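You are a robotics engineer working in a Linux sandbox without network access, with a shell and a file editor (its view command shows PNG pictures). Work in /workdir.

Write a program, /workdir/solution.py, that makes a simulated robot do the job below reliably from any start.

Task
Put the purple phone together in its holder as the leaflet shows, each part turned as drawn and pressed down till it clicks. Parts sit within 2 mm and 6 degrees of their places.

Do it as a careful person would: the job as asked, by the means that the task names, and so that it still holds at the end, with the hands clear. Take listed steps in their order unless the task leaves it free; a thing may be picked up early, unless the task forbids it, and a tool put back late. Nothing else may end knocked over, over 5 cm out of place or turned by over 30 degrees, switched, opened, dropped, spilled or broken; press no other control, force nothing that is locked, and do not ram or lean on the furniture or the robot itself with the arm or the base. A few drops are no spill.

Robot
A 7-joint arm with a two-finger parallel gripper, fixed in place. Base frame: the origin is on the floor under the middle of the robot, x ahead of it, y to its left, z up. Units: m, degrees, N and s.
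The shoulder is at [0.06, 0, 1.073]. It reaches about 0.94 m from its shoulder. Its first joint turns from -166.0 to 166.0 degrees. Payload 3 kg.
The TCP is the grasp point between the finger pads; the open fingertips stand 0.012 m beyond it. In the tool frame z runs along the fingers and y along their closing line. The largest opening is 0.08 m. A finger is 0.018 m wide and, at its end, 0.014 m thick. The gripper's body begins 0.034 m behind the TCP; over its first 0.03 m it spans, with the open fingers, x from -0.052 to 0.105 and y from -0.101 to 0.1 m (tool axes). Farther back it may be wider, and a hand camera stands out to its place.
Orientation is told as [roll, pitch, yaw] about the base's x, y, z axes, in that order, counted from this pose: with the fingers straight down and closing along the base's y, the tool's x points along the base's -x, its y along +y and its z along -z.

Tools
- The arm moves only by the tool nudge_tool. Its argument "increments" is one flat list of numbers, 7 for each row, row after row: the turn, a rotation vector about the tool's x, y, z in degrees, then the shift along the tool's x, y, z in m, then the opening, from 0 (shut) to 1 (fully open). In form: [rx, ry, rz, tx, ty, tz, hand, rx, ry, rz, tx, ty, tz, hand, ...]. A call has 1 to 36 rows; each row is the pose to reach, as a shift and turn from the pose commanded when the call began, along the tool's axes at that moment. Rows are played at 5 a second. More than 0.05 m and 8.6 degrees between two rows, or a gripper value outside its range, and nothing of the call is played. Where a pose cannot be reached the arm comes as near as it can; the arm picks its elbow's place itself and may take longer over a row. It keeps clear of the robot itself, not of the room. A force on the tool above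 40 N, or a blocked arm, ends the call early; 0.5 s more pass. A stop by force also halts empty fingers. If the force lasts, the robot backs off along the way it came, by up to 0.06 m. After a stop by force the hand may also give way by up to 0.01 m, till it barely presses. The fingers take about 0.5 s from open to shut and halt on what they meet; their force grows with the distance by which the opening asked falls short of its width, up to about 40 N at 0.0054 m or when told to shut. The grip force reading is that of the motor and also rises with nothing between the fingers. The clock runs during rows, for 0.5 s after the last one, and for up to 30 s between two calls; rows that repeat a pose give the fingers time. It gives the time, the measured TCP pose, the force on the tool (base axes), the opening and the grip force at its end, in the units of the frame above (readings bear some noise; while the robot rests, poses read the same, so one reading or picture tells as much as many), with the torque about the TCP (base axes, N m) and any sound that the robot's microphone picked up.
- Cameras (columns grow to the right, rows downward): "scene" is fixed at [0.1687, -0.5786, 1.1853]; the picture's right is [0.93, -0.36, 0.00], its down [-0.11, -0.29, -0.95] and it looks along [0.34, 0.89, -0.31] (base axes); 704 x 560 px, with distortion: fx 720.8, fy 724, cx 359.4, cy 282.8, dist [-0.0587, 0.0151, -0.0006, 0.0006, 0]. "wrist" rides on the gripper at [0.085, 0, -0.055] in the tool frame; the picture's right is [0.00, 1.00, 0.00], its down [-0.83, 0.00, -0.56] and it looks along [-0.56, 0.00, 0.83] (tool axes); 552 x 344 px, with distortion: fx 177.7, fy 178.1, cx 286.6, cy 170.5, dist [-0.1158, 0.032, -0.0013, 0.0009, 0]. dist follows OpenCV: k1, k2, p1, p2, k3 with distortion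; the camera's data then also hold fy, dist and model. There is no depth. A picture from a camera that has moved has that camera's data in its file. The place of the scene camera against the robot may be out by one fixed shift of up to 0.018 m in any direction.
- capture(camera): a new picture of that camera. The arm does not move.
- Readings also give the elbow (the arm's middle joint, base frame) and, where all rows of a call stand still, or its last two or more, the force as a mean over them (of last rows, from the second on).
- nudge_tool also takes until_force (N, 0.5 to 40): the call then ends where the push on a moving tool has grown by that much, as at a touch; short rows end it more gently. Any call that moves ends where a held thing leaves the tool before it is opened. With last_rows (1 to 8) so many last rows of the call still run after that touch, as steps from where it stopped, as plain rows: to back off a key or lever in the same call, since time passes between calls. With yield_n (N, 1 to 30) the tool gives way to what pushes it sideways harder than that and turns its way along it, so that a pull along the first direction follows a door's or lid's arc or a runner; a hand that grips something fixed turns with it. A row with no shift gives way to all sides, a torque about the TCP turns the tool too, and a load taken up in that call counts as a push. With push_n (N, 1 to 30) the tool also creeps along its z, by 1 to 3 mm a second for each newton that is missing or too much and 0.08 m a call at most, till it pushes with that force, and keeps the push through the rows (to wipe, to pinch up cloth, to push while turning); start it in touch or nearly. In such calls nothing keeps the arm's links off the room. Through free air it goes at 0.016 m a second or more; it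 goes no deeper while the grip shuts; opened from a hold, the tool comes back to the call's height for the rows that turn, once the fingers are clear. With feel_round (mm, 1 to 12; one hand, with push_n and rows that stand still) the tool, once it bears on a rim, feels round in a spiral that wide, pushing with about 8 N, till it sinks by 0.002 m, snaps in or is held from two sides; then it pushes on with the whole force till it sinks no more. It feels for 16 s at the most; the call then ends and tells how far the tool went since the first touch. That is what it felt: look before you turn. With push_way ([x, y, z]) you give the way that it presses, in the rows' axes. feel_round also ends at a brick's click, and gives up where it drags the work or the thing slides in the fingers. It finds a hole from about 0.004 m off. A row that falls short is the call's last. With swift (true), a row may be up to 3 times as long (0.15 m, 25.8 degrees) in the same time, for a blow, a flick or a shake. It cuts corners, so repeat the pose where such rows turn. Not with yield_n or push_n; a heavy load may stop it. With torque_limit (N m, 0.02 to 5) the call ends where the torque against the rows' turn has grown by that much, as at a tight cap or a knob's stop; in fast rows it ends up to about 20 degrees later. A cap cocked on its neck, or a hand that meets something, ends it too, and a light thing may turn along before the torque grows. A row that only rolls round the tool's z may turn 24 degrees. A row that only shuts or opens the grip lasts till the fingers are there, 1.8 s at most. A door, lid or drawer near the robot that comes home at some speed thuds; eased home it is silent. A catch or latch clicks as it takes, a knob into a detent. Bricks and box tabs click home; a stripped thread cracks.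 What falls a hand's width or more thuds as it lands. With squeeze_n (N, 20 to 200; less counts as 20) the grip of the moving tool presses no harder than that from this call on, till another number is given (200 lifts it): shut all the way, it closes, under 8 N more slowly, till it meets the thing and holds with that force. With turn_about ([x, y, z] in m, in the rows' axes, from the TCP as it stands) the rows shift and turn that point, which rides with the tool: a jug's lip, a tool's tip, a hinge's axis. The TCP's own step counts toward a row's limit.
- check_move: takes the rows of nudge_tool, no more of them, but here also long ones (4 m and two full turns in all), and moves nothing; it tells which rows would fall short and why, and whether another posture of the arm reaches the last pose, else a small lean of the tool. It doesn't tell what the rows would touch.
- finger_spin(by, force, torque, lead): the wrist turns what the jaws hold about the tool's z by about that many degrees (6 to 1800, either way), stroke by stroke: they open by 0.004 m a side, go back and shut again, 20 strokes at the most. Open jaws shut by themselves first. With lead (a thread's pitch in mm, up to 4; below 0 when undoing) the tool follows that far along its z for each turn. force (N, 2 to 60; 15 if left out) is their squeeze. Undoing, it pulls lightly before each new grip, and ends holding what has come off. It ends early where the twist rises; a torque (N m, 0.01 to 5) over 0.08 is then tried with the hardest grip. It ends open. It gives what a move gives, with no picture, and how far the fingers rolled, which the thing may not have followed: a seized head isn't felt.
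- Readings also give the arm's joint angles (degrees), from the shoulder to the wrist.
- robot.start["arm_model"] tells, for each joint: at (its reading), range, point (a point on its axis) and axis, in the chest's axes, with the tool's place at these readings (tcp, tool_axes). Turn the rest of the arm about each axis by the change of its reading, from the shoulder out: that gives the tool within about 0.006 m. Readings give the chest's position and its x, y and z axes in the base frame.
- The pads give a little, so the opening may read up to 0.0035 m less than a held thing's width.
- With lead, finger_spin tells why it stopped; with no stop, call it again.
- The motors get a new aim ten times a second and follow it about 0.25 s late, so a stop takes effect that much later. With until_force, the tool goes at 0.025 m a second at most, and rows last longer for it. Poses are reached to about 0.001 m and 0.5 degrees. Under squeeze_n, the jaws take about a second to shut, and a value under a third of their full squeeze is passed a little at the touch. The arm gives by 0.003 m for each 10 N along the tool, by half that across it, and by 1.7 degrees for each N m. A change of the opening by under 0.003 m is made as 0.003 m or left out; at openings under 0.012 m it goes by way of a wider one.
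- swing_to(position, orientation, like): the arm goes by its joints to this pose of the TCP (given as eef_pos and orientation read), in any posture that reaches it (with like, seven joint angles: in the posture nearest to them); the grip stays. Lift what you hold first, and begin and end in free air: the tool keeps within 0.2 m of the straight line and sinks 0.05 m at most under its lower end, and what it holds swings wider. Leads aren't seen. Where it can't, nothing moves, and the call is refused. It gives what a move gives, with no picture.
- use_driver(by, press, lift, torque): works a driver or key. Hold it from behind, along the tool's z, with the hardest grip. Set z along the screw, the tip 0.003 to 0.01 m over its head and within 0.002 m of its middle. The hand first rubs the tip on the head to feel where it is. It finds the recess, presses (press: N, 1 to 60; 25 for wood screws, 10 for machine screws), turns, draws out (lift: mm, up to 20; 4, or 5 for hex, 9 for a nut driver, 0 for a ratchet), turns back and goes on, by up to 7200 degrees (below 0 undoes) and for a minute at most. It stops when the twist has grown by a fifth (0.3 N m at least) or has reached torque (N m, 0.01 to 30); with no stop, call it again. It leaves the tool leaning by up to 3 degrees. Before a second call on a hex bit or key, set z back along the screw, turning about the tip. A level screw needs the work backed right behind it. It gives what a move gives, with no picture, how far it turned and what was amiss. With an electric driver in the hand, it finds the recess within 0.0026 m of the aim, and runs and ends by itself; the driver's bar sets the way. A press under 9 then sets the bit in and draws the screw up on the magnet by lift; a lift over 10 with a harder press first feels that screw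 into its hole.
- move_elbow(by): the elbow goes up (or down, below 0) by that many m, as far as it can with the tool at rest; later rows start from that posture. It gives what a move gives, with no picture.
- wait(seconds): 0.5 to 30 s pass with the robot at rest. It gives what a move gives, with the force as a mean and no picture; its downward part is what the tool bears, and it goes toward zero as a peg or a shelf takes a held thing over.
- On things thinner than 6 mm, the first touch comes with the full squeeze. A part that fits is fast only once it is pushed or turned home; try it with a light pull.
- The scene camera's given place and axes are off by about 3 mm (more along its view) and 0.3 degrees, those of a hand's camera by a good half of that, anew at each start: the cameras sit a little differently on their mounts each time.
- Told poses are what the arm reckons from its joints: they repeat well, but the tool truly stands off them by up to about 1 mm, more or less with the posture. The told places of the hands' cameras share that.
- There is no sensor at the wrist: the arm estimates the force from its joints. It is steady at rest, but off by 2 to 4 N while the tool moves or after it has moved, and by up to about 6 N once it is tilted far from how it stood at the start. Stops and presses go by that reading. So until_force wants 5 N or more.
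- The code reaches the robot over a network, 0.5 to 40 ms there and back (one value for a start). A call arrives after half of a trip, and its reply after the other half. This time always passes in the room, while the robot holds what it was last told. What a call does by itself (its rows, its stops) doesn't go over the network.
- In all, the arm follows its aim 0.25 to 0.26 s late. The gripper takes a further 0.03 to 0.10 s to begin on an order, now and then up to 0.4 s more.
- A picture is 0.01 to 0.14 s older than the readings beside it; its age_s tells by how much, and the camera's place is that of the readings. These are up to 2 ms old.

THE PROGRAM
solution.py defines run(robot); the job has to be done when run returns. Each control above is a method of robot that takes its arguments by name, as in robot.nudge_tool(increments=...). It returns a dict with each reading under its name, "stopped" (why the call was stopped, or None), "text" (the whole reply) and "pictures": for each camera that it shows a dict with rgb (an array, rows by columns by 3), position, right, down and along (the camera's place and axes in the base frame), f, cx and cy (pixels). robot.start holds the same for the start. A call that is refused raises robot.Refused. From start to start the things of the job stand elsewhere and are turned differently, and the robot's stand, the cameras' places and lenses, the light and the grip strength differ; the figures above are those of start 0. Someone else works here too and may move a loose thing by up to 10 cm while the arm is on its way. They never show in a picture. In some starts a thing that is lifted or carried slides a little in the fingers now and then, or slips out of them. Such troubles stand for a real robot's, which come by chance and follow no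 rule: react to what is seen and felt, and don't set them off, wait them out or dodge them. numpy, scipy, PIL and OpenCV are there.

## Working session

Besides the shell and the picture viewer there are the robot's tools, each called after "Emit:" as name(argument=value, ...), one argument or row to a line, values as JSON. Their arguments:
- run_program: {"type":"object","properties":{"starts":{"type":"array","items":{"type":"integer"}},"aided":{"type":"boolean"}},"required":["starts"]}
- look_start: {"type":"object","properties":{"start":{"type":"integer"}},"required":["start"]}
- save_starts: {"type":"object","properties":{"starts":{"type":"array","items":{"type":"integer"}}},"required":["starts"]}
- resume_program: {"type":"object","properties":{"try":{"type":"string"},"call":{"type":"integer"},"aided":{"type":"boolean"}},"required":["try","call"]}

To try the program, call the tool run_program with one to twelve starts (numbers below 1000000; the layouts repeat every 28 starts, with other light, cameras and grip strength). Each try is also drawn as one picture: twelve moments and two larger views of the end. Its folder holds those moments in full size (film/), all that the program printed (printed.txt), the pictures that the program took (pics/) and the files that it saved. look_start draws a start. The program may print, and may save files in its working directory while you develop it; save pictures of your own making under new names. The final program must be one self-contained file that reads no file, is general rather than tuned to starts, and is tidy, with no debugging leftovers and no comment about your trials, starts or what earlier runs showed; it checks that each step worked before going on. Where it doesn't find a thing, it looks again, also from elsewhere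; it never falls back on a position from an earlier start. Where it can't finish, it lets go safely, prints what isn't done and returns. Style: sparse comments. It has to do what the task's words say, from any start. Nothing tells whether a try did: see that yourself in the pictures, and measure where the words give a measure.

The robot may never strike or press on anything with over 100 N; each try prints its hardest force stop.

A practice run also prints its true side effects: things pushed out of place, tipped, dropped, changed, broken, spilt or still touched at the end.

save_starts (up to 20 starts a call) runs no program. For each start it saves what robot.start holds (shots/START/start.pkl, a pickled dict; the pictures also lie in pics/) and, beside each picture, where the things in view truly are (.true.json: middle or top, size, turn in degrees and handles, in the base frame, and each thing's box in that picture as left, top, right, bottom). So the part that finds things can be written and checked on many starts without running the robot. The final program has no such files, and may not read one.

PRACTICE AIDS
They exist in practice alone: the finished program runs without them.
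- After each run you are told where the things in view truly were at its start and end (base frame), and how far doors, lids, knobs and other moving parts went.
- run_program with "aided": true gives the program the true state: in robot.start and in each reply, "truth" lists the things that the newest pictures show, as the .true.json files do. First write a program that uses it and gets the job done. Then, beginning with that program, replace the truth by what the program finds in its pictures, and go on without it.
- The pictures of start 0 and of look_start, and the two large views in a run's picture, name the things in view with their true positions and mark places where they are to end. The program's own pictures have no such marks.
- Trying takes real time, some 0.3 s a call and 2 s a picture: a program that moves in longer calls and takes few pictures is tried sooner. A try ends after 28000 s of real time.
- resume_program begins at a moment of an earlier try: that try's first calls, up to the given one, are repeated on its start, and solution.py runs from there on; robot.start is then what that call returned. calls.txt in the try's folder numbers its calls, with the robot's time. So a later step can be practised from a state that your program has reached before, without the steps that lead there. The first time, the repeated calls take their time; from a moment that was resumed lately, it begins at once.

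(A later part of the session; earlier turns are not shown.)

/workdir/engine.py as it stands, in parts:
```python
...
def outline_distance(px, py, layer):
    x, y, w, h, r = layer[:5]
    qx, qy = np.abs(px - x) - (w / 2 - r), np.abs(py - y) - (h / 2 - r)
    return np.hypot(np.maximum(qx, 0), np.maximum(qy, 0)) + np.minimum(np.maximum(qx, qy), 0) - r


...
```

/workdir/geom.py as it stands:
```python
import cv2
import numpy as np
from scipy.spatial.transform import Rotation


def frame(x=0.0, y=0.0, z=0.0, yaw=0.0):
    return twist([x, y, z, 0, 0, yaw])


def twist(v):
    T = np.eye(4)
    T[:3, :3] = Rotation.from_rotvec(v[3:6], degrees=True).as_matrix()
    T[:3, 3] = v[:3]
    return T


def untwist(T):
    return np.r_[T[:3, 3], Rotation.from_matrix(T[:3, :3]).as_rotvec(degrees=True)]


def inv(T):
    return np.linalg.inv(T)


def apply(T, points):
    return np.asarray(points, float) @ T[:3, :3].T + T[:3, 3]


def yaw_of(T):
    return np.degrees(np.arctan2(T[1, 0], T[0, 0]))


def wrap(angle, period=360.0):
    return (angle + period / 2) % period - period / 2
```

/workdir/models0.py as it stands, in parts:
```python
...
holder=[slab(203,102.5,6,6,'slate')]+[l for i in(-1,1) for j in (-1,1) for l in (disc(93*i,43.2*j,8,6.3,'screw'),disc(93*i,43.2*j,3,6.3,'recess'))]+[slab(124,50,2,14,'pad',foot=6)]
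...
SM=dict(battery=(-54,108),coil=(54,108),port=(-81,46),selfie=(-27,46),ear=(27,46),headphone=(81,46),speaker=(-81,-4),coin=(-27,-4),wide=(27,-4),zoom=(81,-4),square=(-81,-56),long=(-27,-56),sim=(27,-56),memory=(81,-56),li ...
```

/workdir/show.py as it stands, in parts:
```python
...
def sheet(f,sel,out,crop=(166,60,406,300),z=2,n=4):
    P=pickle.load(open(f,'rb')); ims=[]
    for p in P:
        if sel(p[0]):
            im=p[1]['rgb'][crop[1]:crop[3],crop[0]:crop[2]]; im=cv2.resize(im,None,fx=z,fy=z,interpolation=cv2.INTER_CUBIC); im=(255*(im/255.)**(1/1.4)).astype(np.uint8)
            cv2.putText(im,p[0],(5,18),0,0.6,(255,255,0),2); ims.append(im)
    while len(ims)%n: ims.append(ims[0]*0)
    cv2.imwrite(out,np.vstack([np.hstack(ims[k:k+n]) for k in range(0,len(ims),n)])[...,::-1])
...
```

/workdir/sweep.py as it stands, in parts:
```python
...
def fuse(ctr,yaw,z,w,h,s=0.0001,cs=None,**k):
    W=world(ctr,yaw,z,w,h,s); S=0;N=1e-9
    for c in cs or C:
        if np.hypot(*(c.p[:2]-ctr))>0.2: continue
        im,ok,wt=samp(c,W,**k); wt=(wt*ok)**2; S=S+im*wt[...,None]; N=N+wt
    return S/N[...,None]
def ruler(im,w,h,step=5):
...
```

View /workdir/tmp/sheet.png

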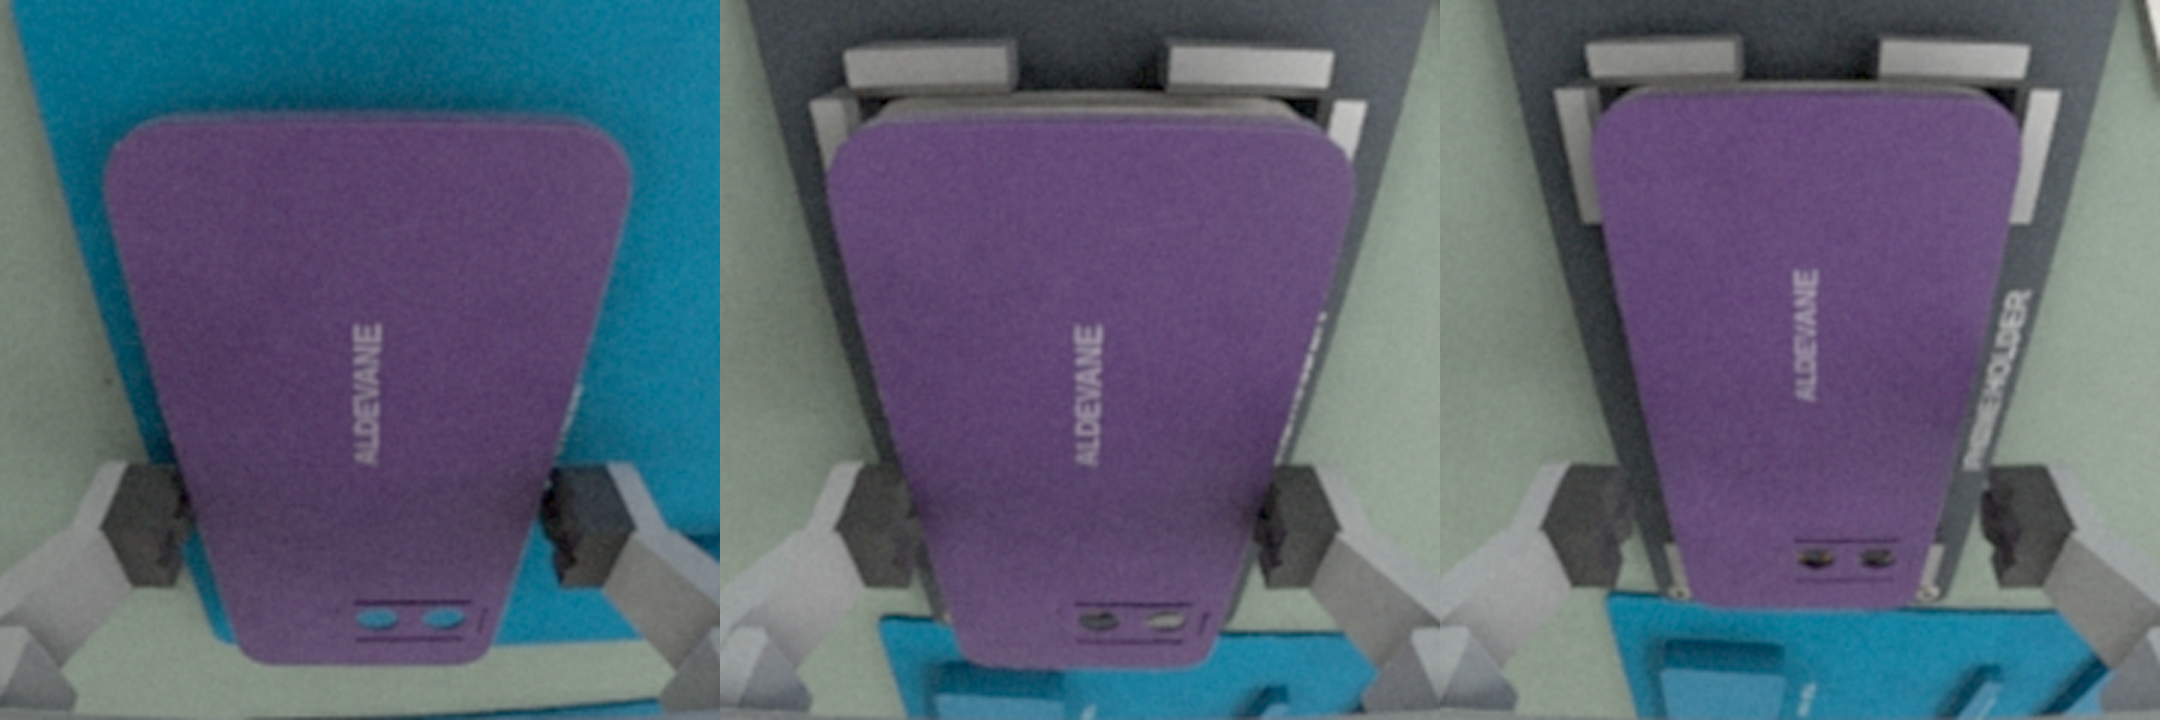

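```bash
mkdir -p /workdir/src && cd /workdir/src && cat > p1_geometry.py <<'EOF'
"""Puts the purple phone together in its holder. Lengths are in mm, angles in degrees, poses are 4x4 matrices."""
from dataclasses import dataclass

import cv2
import numpy as np
from scipy.spatial.transform import Rotation


# ---------------------------------------------------------------- geometry

def twist(values):
    pose = np.eye(4)
    pose[:3, :3] = Rotation.from_rotvec(values[3:6], degrees=True).as_matrix()
    pose[:3, 3] = values[:3]
    return pose


def untwist(pose):
    return np.r_[pose[:3, 3], Rotation.from_matrix(pose[:3, :3]).as_rotvec(degrees=True)]


def frame(x=0.0, y=0.0, z=0.0, yaw=0.0):
    return twist([x, y, z, 0, 0, yaw])


def at_height(pose, z):
    return frame(z=z - pose[2, 3]) @ pose


def inv(pose):
    return np.linalg.inv(pose)


def apply(pose, points):
    return np.asarray(points, float) @ pose[:3, :3].T + pose[:3, 3]


def yaw_of(pose):
    return np.degrees(np.arctan2(-pose[0, 1], pose[1, 1]))


def wrap(angle, period=360.0):
    return (angle + period / 2) % period - period / 2


def apart(a, b):
    return np.hypot(*(a[:2, 3] - b[:2, 3]))


EOF
cat > p2_shapes.py <<'EOF'
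# ---------------------------------------------------------------- the kit
# A shape is a list of rounded boxes (x, y, length, width, radius, foot, top, colour), lowest first.

def slab(length, width, radius, top, colour, x=0, y=0, foot=0):
    return x, y, length, width, radius, foot, top, colour


def mark(x, y, length, width, z, colour, radius=0.2):
    return x, y, length, width, radius, z, z, colour


def disc(x, y, diameter, z, colour):
    return mark(x, y, diameter, diameter, z, colour, diameter / 2)


def camera_module(size, colour):
    return [slab(size, size, 0.6, 3, "black"), mark(0, 0, size - 0.3, size - 0.3, 3, colour),
            slab(0.78 * size, 0.78 * size, 0.39 * size, 3.6, "lens", foot=3), disc(0, 0, 0.56 * size, 3.7, "glass")]


def shield(length, width, holes):
    return [slab(length, width, 0.6, 2.15, "steel")] + [disc(x, y, 1, 2.15, "black") for x, y in holes]


def fence(x, y, length, width):
    return [slab(length - 2.5, 0.9, 0.1, 2.6, "tin", x, y + side * width / 2, 1.3) for side in (-1, 1)] + \
        [slab(0.9, width - 2.5, 0.1, 2.6, "tin", x + side * length / 2, y, 1.3) for side in (-1, 1)]


def card_reader(x, width):
    return [slab(13, width, 0.3, 2.8, "chip", x, -21, 1.3)] + \
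        [mark(x + i * 3.5, -21 + j * 2, 2.3, 1.3, 2.8, "gold") for i in (-1, 0, 1) for j in (-1, 1)]


CORNERS = [(i, j) for i in (-1, 1) for j in (-1, 1)]
SCREWS = [disc(93 * i, 43 * j, size, -6.85, colour) for size, colour in ((7.8, "silver"), (3.3, "black"))
          for i, j in CORNERS]
HOLDER = [slab(202.5, 102.5, 6, -7.8, "slate", foot=-13.8), disc(-84.5, 0, 12, -7.8, "red"),
          mark(0, -45.7, 55, 5, -7.8, "tin"), *SCREWS, slab(126, 50, 2, 0, "chip", foot=-7.8),
          *[slab(22, 6, 0.3, 3.1, "steel", 59.1 * i, 36.4 * j, -7.8) for i, j in CORNERS],
          *[slab(6, 22, 0.3, 3.1, "steel", 73.3 * i, 22 * j, -7.8) for i, j in CORNERS]]
CHASSIS_MARKS = [mark(-43, 15.85, 16, 20, 1.85, "yellow", 0.5), mark(9, 8.85, 72, 34, 1.85, "black"),
                 mark(-6, -21.1, 32, 8, 1.85, "pink", 1)]
BOARD_MARKS = [mark(-39, 17, 10.5, 12.5, 1.4, "chip"), mark(-11, -21, 23.5, 5.4, 1.4, "chip"),
               mark(-39, -3, 8, 8, 1.4, "black"), mark(-39, -19, 10, 10, 1.4, "black"),
               mark(-39, -3, 5.5, 5.5, 1.4, "gold"), mark(-39, -19, 5.5, 5.5, 1.4, "gold"),
               mark(47.5, -21.1, 2.7, 8.1, 1.4, "gold"), *card_reader(15.5, 10), *card_reader(34, 9),
               *fence(-39, 17, 18.6, 20.6), *fence(-39, -3, 11.6, 11.6), *fence(-39, -19, 13.6, 13.6),
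               *fence(-11, -21, 31.6, 13.6)]
SHAPES = {
    "chassis": [slab(140, 66, 9, 3.6, "silver"), *CHASSIS_MARKS, mark(-61.5, 15.7, 8.6, 7.6, 2, "grey"),
                mark(-61.5, 0, 6.6, 12.6, 2, "grey"), mark(-61.5, -16, 7.6, 7.6, 2, "grey"),
                disc(57.5, 23.6, 7.6, 2, "grey"), mark(57.9, 8.2, 13.6, 14.6, 2, "grey"),
                mark(57.5, -14.8, 13.6, 24.2, 2, "grey")],
    "port board": [slab(15, 25.5, 0.5, 1.3, "green"), mark(-4, -6.3, 2.7, 8.2, 1.5, "gold"),
                   slab(7, 8.8, 0.8, 4.3, "steel", 4, 6.2, 1.3)],
    "logic board": [slab(22, 58, 0.5, 1.3, "teal", x=-39), slab(100, 16, 0.5, 1.3, "teal", y=-21), *BOARD_MARKS],
    "headphone module": [slab(10, 9, 1, 4, "white"), mark(3.15, 0, 2.5, 6.9, 4, "orange")],
    "ear speaker": [slab(7.9, 13.9, 1.5, 3.9, "black"), mark(0, 0, 4.6, 10.5, 4, "steel", 2.2)],
    "selfie camera": camera_module(8.9, "blue"),
    "coin motor": [slab(9, 9, 4.5, 4, "steel"), disc(0, 0, 6.4, 4.1, "red")],
    "speaker block": [slab(14.9, 15.9, 2, 4.9, "black"), mark(0, 0, 10.1, 12.1, 5, "copper", 3),
                      mark(0, 0, 5.9, 7.9, 5, "chip", 1.8)],
    "square shield": shield(17, 19, [(5 * i, 4.75 * j) for i in (-1, 0, 1) for j in (-1, 1)]),
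    "zoom camera": camera_module(9.9, "brass"),
    "wide camera": camera_module(12, "steel"),
    "memory card": [slab(15, 11, 0.8, 0.7, "red"), mark(-5, 0, 4, 9.6, 0.7, "white")],
    "micro sim": [slab(15, 12, 0.8, 0.7, "yellow"), mark(-4.9, 0, 3.5, 10.1, 0.7, "navy")],
    "long shield": shield(30, 12, [(4.6 * (i - 2.5), 3 * j) for i in range(6) for j in (-1, 1)]),
    "link board": [slab(15, 11, 0.5, 2.3, "black"), mark(0, 0, 14.8, 10.7, 2.3, "steel"),
                   mark(0, 0, 6.3, 10.4, 2.3, "orange")],
    "pouch battery": [slab(75.6, 37.6, 1.5, 4, "black"), mark(-32, 0, 9.8, 34.4, 4, "yellow", 1),
                      mark(5.1, 0, 62.4, 34.4, 4, "white", 1)],
    "antenna cover": [slab(7.6, 2.2, 0.3, 4.5, "grey", y=-24), slab(7.6, 2.2, 0.3, 4.5, "grey", y=24),
                      slab(7.6, 50, 0.6, 5.7, "tin", foot=4.5),
                      *[mark(x * s, y * s, length, width, 5.7, "brass") for s in (-1, 1)
                        for x, y, length, width in ((0, 20.9, 5.2, 1.3), (2, 14.5, 1.3, 14), (-2, 12, 1.3, 19))]],
    "charging coil": [slab(75.6, 37.6, 0.5, 0.85, "black"), mark(-26.9, 0, 20.4, 12.5, 0.9, "orange"),
                      disc(5.1, 0, 35.1, 0.9, "copper"), disc(5.1, 0, 12.7, 0.9, "black")],
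    "back shell": [slab(140.2, 66.1, 9, 5.2, "purple"), mark(28, 0, 29, 4, 5.2, "lilac"),
                   disc(-43, -3, 9.4, 4.9, "mat"), disc(-43, -19, 9.4, 4.9, "mat")],
    "camera bezel": [slab(17, 33, 3.5, 2.1, "steel"), mark(0, 0, 16.2, 32.3, 2.1, "black", 3),
                     *[disc(0, y, size, 2.1, colour) for size, colour in ((11.2, "silver"), (9, "black"), (4.4, "navy"))
                       for y in (-8, 8)]],
}
EOF
cd /workdir && cat > t2.py <<'EOF'
from sweep import *
exec(open('src/p1_geometry.py').read()); exec(open('src/p2_shapes.py').read())
from engine import outline_distance
from models0 import SM
N=dict(chassis='chassis',port='port board',board='logic board',headphone='headphone module',ear='ear speaker',selfie='selfie camera',coin='coin motor',speaker='speaker block',square='square shield',zoom='zoom camera',wide='wide camera',memory='memory card',sim='micro sim',long='long shield',link='link board',battery='pouch battery',antenna='antenna cover',coil='charging coil',shell='back shell',bezel='camera bezel')
mat=frame(611.98,45.2,751,-85.5)
POSE={N[k]:mat@frame(x,y,0,90 if k in('antenna','bezel') else 0) for k,(x,y) in SM.items()}
POSE.update({'chassis':frame(472.96,525.18,751,-95.43),'logic board':frame(566.46,516.31,751,-95.3),'back shell':frame(661.84,507,751,-95.45),'holder':frame(624.46,309.73,753.8,-90)})
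if __name__=='__main__':
  SHAPES['holder']=HOLDER; col={}; tiles=[]
  for k,m in SHAPES.items():
    w=2*max(abs(l[0])+l[2]/2 for l in m)+6; h=2*max(abs(l[1])+l[3]/2 for l in m)+6; s=0.1 if w<80 else 0.25; T=POSE[k]
    z=np.median([l[6] for l in m]); im=fuse(T[:2,3]/1000,yaw_of(T),(T[2,3]+z)/1000,w/1000,h/1000,s/1000,rmax=.17)
    X,Y=np.meshgrid((np.arange(im.shape[1])+.5)*s-w/2,h/2-(np.arange(im.shape[0])+.5)*s); lab=np.full(X.shape,-1)
    for i,l in enumerate(m): lab[outline_distance(X,Y,l)<0]=i
    for i,l in enumerate(m):
        if (lab==i).any(): col.setdefault(l[7],[]).append(np.median(im[lab==i],0))
    if k in('long shield','square shield','antenna cover','logic board','port board'):
        im=(255*np.clip(im/255,0,1)**(1/1.5)).astype(np.uint8); e=(lab!=np.roll(lab,1,0))|(lab!=np.roll(lab,1,1)); im[e]=(im[e]*.5+np.array([127,0,127])); t=np.zeros((580,450,3),np.uint8); t[:im.shape[0],:im.shape[1]]=im; tiles.append(t)
  for c,v in col.items(): print(c,np.round(np.median(v,0)),len(v))
  cv2.imwrite('tmp/sheet.png',np.hstack(tiles)[...,::-1])
  a=ruler(fuse(np.array([.61198,.0452]),-85.5,.743,.25,.32,0.0004,rmax=.3,minel=.5),.25,.32,10); b=ruler(fuse(np.array([.565,.517]),-95.4,.743,.25,.32,0.0004,rmax=.3,minel=.5),.25,.32,10)
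  cv2.imwrite('tmp/sheet2.png',np.hstack([a,b])[...,::-1])
  print('table',np.median(fuse(np.array([.53,.3]),0,.74,.03,.03,0.001,rmax=.3),(0,1)),'mat',np.median(fuse(np.array([.61,.045]),0,.743,.1,.1,0.001,rmax=.3),(0,1)))
EOF
python t2.py
```

```text
silver [94. 93. 84.] 7
yellow [153. 121.  19.] 3
black [57. 57. 53.] 37
pink [122.  81.  63.] 1
grey [46. 47. 41.] 8
green [21. 65. 38.] 1
gold [87. 72. 41.] 16
steel [81. 82. 79.] 16
teal [16. 46. 54.] 2
chip [30. 31. 30.] 6
tin [63. 71. 70.] 18
white [149. 148. 140.] 3
orange [143.  81.  21.] 3
blue [40. 64. 92.] 1
lens [29. 30. 29.] 3
glass [36. 37. 38.] 3
red [127.  39.  35.] 3
copper [89. 60. 37.] 2
brass [105.  84.  51.] 7
navy [37. 37. 44.] 3
purple [52. 34. 68.] 1
lilac [82. 68. 92.] 1
mat [ 11.  71. 101.] 2
slate [33. 37. 41.] 1
table [105.41288001 121.01999236 105.38692139] mat [  1.30375487  84.52200881 119.70860611]
```

View /workdir/tmp/sheet.png

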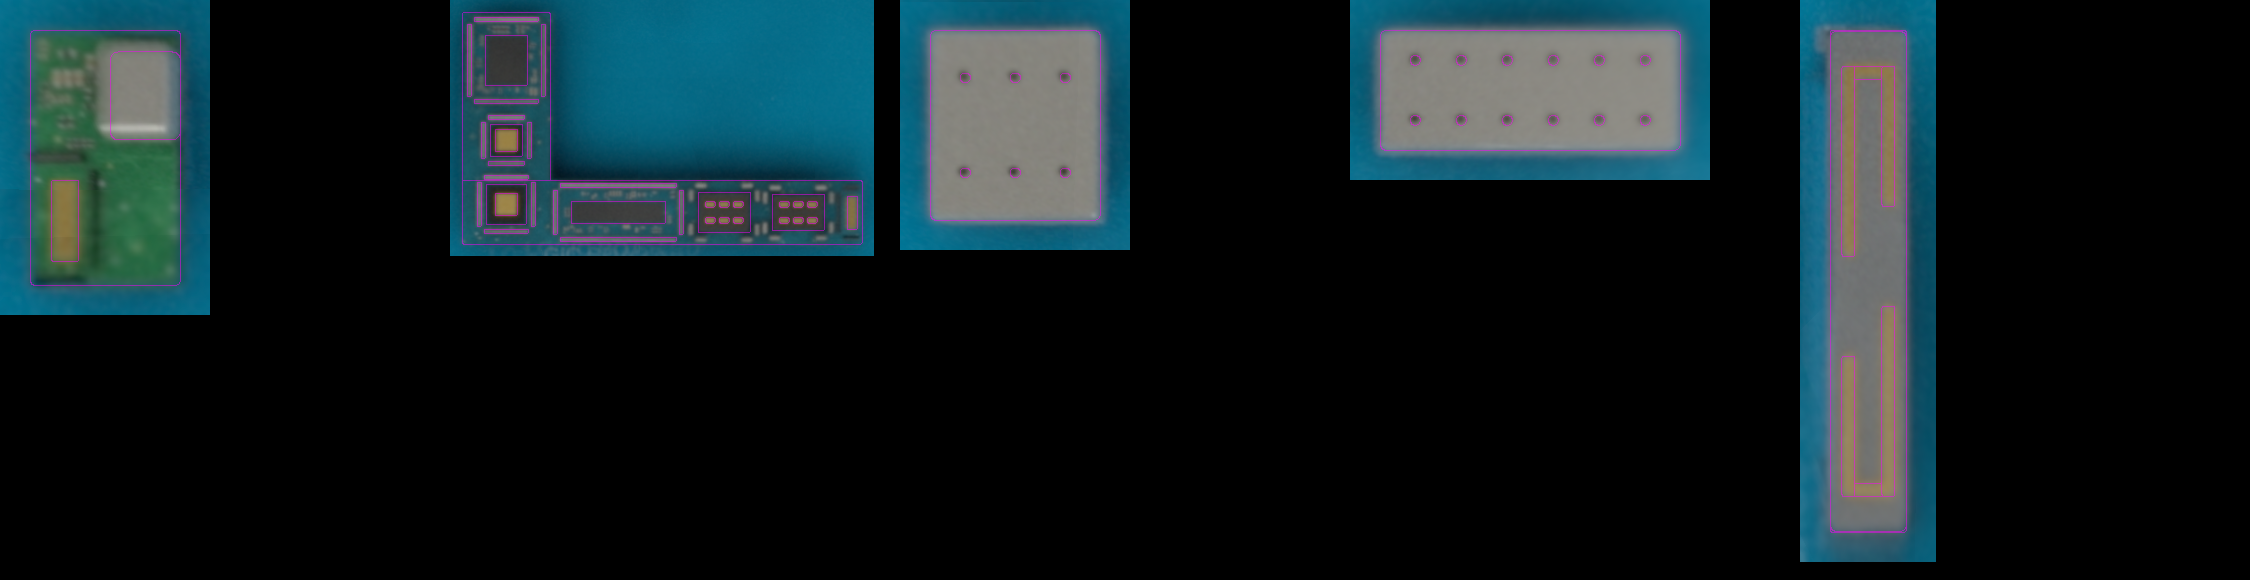

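View /workdir/tmp/sheet2.png

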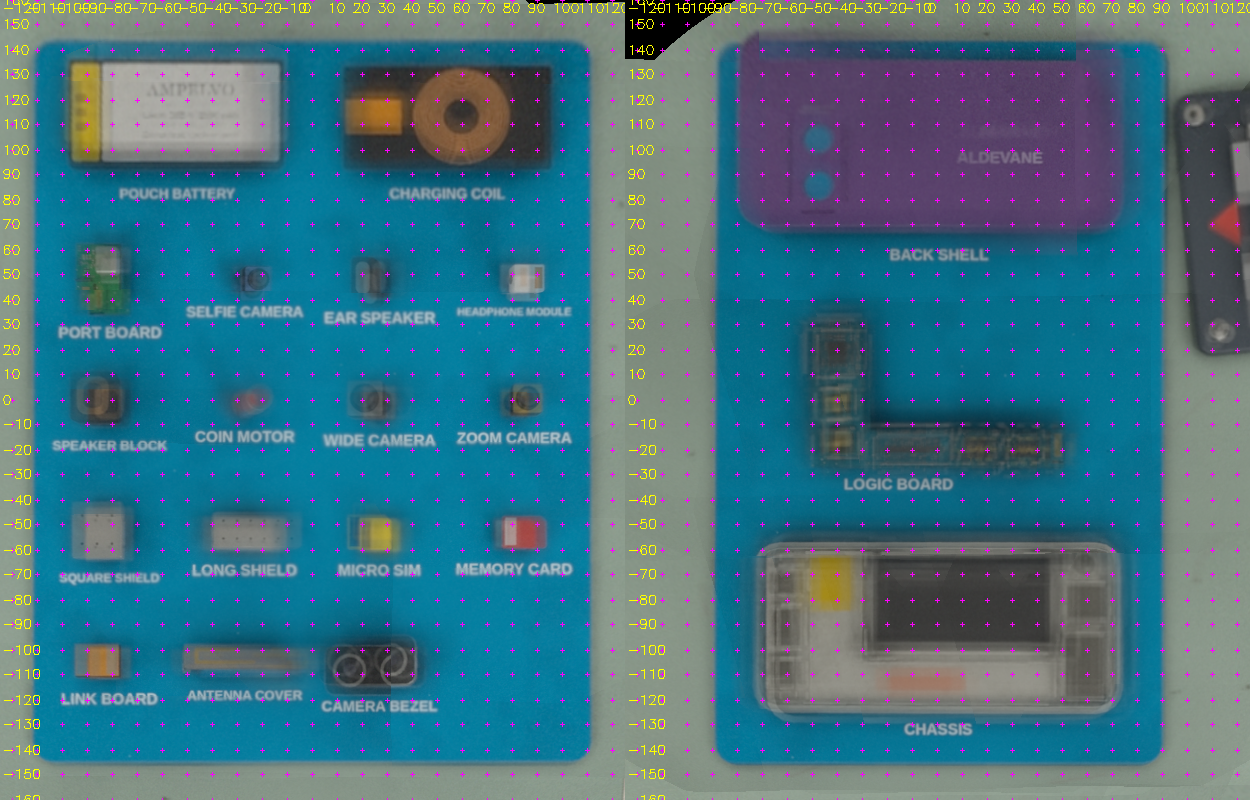

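```bash
cd /workdir && ls -la && cat src/p1_geometry.py && cat src/p2_shapes.py
```

```text
total 184
drwxr-xr-x  8 agent agent  4096 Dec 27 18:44 .
drwxr-xr-x 22 root  root   4096 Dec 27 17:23 ..
-rw-r--r--  1 agent agent  1198 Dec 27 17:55 arm0.py
-rw-r--r--  1 agent agent  5176 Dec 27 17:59 arm1.py
-rw-r--r--  1 agent agent  2882 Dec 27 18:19 arm2.py
-rw-r--r--  1 agent agent 13445 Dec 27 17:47 ba.pkl
-rw-r--r--  1 agent agent  3771 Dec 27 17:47 ba.py
-rw-r--r--  1 agent agent  8134 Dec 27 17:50 engine.py
-rw-r--r--  1 agent agent   923 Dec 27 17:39 ex1.py
-rw-r--r--  1 agent agent  1116 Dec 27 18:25 ex10.py
-rw-r--r--  1 agent agent   914 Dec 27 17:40 ex2.py
-rw-r--r--  1 agent agent  1360 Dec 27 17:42 ex3.py
-rw-r--r--  1 agent agent  1976 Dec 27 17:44 ex4.py
-rw-r--r--  1 agent agent  1456 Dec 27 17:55 ex5.py
-rw-r--r--  1 agent agent  1347 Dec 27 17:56 ex6.py
-rw-r--r--  1 agent agent   135 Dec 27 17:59 ex7.py
-rw-r--r--  1 agent agent   211 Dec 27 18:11 ex8.py
-rw-r--r--  1 agent agent   343 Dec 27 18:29 ex9.py
-rw-r--r--  1 agent agent   682 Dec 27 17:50 geom.py
-rw-r--r--  1 agent agent  2366 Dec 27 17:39 lib0.py
-rw-r--r--  1 agent agent  3046 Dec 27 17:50 models0.py
-rw-r--r--  1 agent agent  1344 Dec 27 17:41 mos.py
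-rw-r--r--  1 agent agent   518 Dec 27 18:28 ortho2.py
drwxr-xr-x  2 agent agent  4096 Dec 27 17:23 pics
-rw-r--r--  1 agent agent  1363 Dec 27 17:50 refine.py
-rw-r--r--  1 agent agent  1624 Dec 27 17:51 refine2.py
drwxr-xr-x 15 agent agent  4096 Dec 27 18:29 runs
-rw-r--r--  1 agent agent  2067 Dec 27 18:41 seats.py
drwxr-xr-x 16 agent agent  4096 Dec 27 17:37 shots
-rw-r--r--  1 agent agent   698 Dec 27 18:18 show.py
-rw-r--r--  1 agent agent  9083 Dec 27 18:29 solution.py
drwxr-xr-x  2 agent agent  4096 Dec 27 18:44 src
drwxr-xr-x  3 agent agent  4096 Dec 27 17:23 start0
-rw-r--r--  1 agent agent  2238 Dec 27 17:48 sweep.py
-rw-r--r--  1 agent agent   806 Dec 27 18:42 t1.py
-rw-r--r--  1 agent agent  2367 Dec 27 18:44 t2.py
drwxr-xr-x  2 agent agent  4096 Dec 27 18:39 tmp
-rw-r--r--  1 agent agent   622 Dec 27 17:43 vis.py
"""Puts the purple phone together in its holder. Lengths are in mm, angles in degrees, poses are 4x4 matrices."""
from dataclasses import dataclass

import cv2
import numpy as np
from scipy.spatial.transform import Rotation


# ---------------------------------------------------------------- geometry

def twist(values):
    pose = np.eye(4)
    pose[:3, :3] = Rotation.from_rotvec(values[3:6], degrees=True).as_matrix()
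    pose[:3, 3] = values[:3]
    return pose


def untwist(pose):
    return np.r_[pose[:3, 3], Rotation.from_matrix(pose[:3, :3]).as_rotvec(degrees=True)]


def frame(x=0.0, y=0.0, z=0.0, yaw=0.0):
    return twist([x, y, z, 0, 0, yaw])


def at_height(pose, z):
    return frame(z=z - pose[2, 3]) @ pose


def inv(pose):
    return np.linalg.inv(pose)


def apply(pose, points):
    return np.asarray(points, float) @ pose[:3, :3].T + pose[:3, 3]


def yaw_of(pose):
    return np.degrees(np.arctan2(-pose[0, 1], pose[1, 1]))


def wrap(angle, period=360.0):
    return (angle + period / 2) % period - period / 2


def apart(a, b):
    return np.hypot(*(a[:2, 3] - b[:2, 3]))


# ---------------------------------------------------------------- the kit
# A shape is a list of rounded boxes (x, y, length, width, radius, foot, top, colour), lowest first.

def slab(length, width, radius, top, colour, x=0, y=0, foot=0):
    return x, y, length, width, radius, foot, top, colour


def mark(x, y, length, width, z, colour, radius=0.2):
    return x, y, length, width, radius, z, z, colour


def disc(x, y, diameter, z, colour):
    return mark(x, y, diameter, diameter, z, colour, diameter / 2)


def camera_module(size, colour):
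    return [slab(size, size, 0.6, 3, "black"), mark(0, 0, size - 0.3, size - 0.3, 3, colour),
            slab(0.78 * size, 0.78 * size, 0.39 * size, 3.6, "lens", foot=3), disc(0, 0, 0.56 * size, 3.7, "glass")]


def shield(length, width, holes):
    return [slab(length, width, 0.6, 2.15, "steel")] + [disc(x, y, 1, 2.15, "black") for x, y in holes]


def fence(x, y, length, width):
    return [slab(length - 2.5, 0.9, 0.1, 2.6, "tin", x, y + side * width / 2, 1.3) for side in (-1, 1)] + \
        [slab(0.9, width - 2.5, 0.1, 2.6, "tin", x + side * length / 2, y, 1.3) for side in (-1, 1)]


def card_reader(x, width):
    return [slab(13, width, 0.3, 2.8, "chip", x, -21, 1.3)] + \
        [mark(x + i * 3.5, -21 + j * 2, 2.3, 1.3, 2.8, "gold") for i in (-1, 0, 1) for j in (-1, 1)]


CORNERS = [(i, j) for i in (-1, 1) for j in (-1, 1)]
SCREWS = [disc(93 * i, 43 * j, size, -6.85, colour) for size, colour in ((7.8, "silver"), (3.3, "black"))
          for i, j in CORNERS]
HOLDER = [slab(202.5, 102.5, 6, -7.8, "slate", foot=-13.8), disc(-84.5, 0, 12, -7.8, "red"),
          mark(0, -45.7, 55, 5, -7.8, "tin"), *SCREWS, slab(126, 50, 2, 0, "chip", foot=-7.8),
          *[slab(22, 6, 0.3, 3.1, "steel", 59.1 * i, 36.4 * j, -7.8) for i, j in CORNERS],
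          *[slab(6, 22, 0.3, 3.1, "steel", 73.3 * i, 22 * j, -7.8) for i, j in CORNERS]]
CHASSIS_MARKS = [mark(-43, 15.85, 16, 20, 1.85, "yellow", 0.5), mark(9, 8.85, 72, 34, 1.85, "black"),
                 mark(-6, -21.1, 32, 8, 1.85, "pink", 1)]
BOARD_MARKS = [mark(-39, 17, 10.5, 12.5, 1.4, "chip"), mark(-11, -21, 23.5, 5.4, 1.4, "chip"),
               mark(-39, -3, 8, 8, 1.4, "black"), mark(-39, -19, 10, 10, 1.4, "black"),
               mark(-39, -3, 5.5, 5.5, 1.4, "gold"), mark(-39, -19, 5.5, 5.5, 1.4, "gold"),
               mark(47.5, -21.1, 2.7, 8.1, 1.4, "gold"), *card_reader(15.5, 10), *card_reader(34, 9),
               *fence(-39, 17, 18.6, 20.6), *fence(-39, -3, 11.6, 11.6), *fence(-39, -19, 13.6, 13.6),
               *fence(-11, -21, 31.6, 13.6)]
SHAPES = {
    "chassis": [slab(140, 66, 9, 3.6, "silver"), *CHASSIS_MARKS, mark(-61.5, 15.7, 8.6, 7.6, 2, "grey"),
                mark(-61.5, 0, 6.6, 12.6, 2, "grey"), mark(-61.5, -16, 7.6, 7.6, 2, "grey"),
                disc(57.5, 23.6, 7.6, 2, "grey"), mark(57.9, 8.2, 13.6, 14.6, 2, "grey"),
                mark(57.5, -14.8, 13.6, 24.2, 2, "grey")],
    "port board": [slab(15, 25.5, 0.5, 1.3, "green"), mark(-4, -6.3, 2.7, 8.2, 1.5, "gold"),
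                   slab(7, 8.8, 0.8, 4.3, "steel", 4, 6.2, 1.3)],
    "logic board": [slab(22, 58, 0.5, 1.3, "teal", x=-39), slab(100, 16, 0.5, 1.3, "teal", y=-21), *BOARD_MARKS],
    "headphone module": [slab(10, 9, 1, 4, "white"), mark(3.15, 0, 2.5, 6.9, 4, "orange")],
    "ear speaker": [slab(7.9, 13.9, 1.5, 3.9, "black"), mark(0, 0, 4.6, 10.5, 4, "steel", 2.2)],
    "selfie camera": camera_module(8.9, "blue"),
    "coin motor": [slab(9, 9, 4.5, 4, "steel"), disc(0, 0, 6.4, 4.1, "red")],
    "speaker block": [slab(14.9, 15.9, 2, 4.9, "black"), mark(0, 0, 10.1, 12.1, 5, "copper", 3),
                      mark(0, 0, 5.9, 7.9, 5, "chip", 1.8)],
    "square shield": shield(17, 19, [(5 * i, 4.75 * j) for i in (-1, 0, 1) for j in (-1, 1)]),
    "zoom camera": camera_module(9.9, "brass"),
    "wide camera": camera_module(12, "steel"),
    "memory card": [slab(15, 11, 0.8, 0.7, "red"), mark(-5, 0, 4, 9.6, 0.7, "white")],
    "micro sim": [slab(15, 12, 0.8, 0.7, "yellow"), mark(-4.9, 0, 3.5, 10.1, 0.7, "navy")],
    "long shield": shield(30, 12, [(4.6 * (i - 2.5), 3 * j) for i in range(6) for j in (-1, 1)]),
    "link board": [slab(15, 11, 0.5, 2.3, "black"), mark(0, 0, 14.8, 10.7, 2.3, "steel"),
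                   mark(0, 0, 6.3, 10.4, 2.3, "orange")],
    "pouch battery": [slab(75.6, 37.6, 1.5, 4, "black"), mark(-32, 0, 9.8, 34.4, 4, "yellow", 1),
                      mark(5.1, 0, 62.4, 34.4, 4, "white", 1)],
    "antenna cover": [slab(7.6, 2.2, 0.3, 4.5, "grey", y=-24), slab(7.6, 2.2, 0.3, 4.5, "grey", y=24),
                      slab(7.6, 50, 0.6, 5.7, "tin", foot=4.5),
                      *[mark(x * s, y * s, length, width, 5.7, "brass") for s in (-1, 1)
                        for x, y, length, width in ((0, 20.9, 5.2, 1.3), (2, 14.5, 1.3, 14), (-2, 12, 1.3, 19))]],
    "charging coil": [slab(75.6, 37.6, 0.5, 0.85, "black"), mark(-26.9, 0, 20.4, 12.5, 0.9, "orange"),
                      disc(5.1, 0, 35.1, 0.9, "copper"), disc(5.1, 0, 12.7, 0.9, "black")],
    "back shell": [slab(140.2, 66.1, 9, 5.2, "purple"), mark(28, 0, 29, 4, 5.2, "lilac"),
                   disc(-43, -3, 9.4, 4.9, "mat"), disc(-43, -19, 9.4, 4.9, "mat")],
    "camera bezel": [slab(17, 33, 3.5, 2.1, "steel"), mark(0, 0, 16.2, 32.3, 2.1, "black", 3),
                     *[disc(0, y, size, 2.1, colour) for size, colour in ((11.2, "silver"), (9, "black"), (4.4, "navy"))
                       for y in (-8, 8)]],
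}
```

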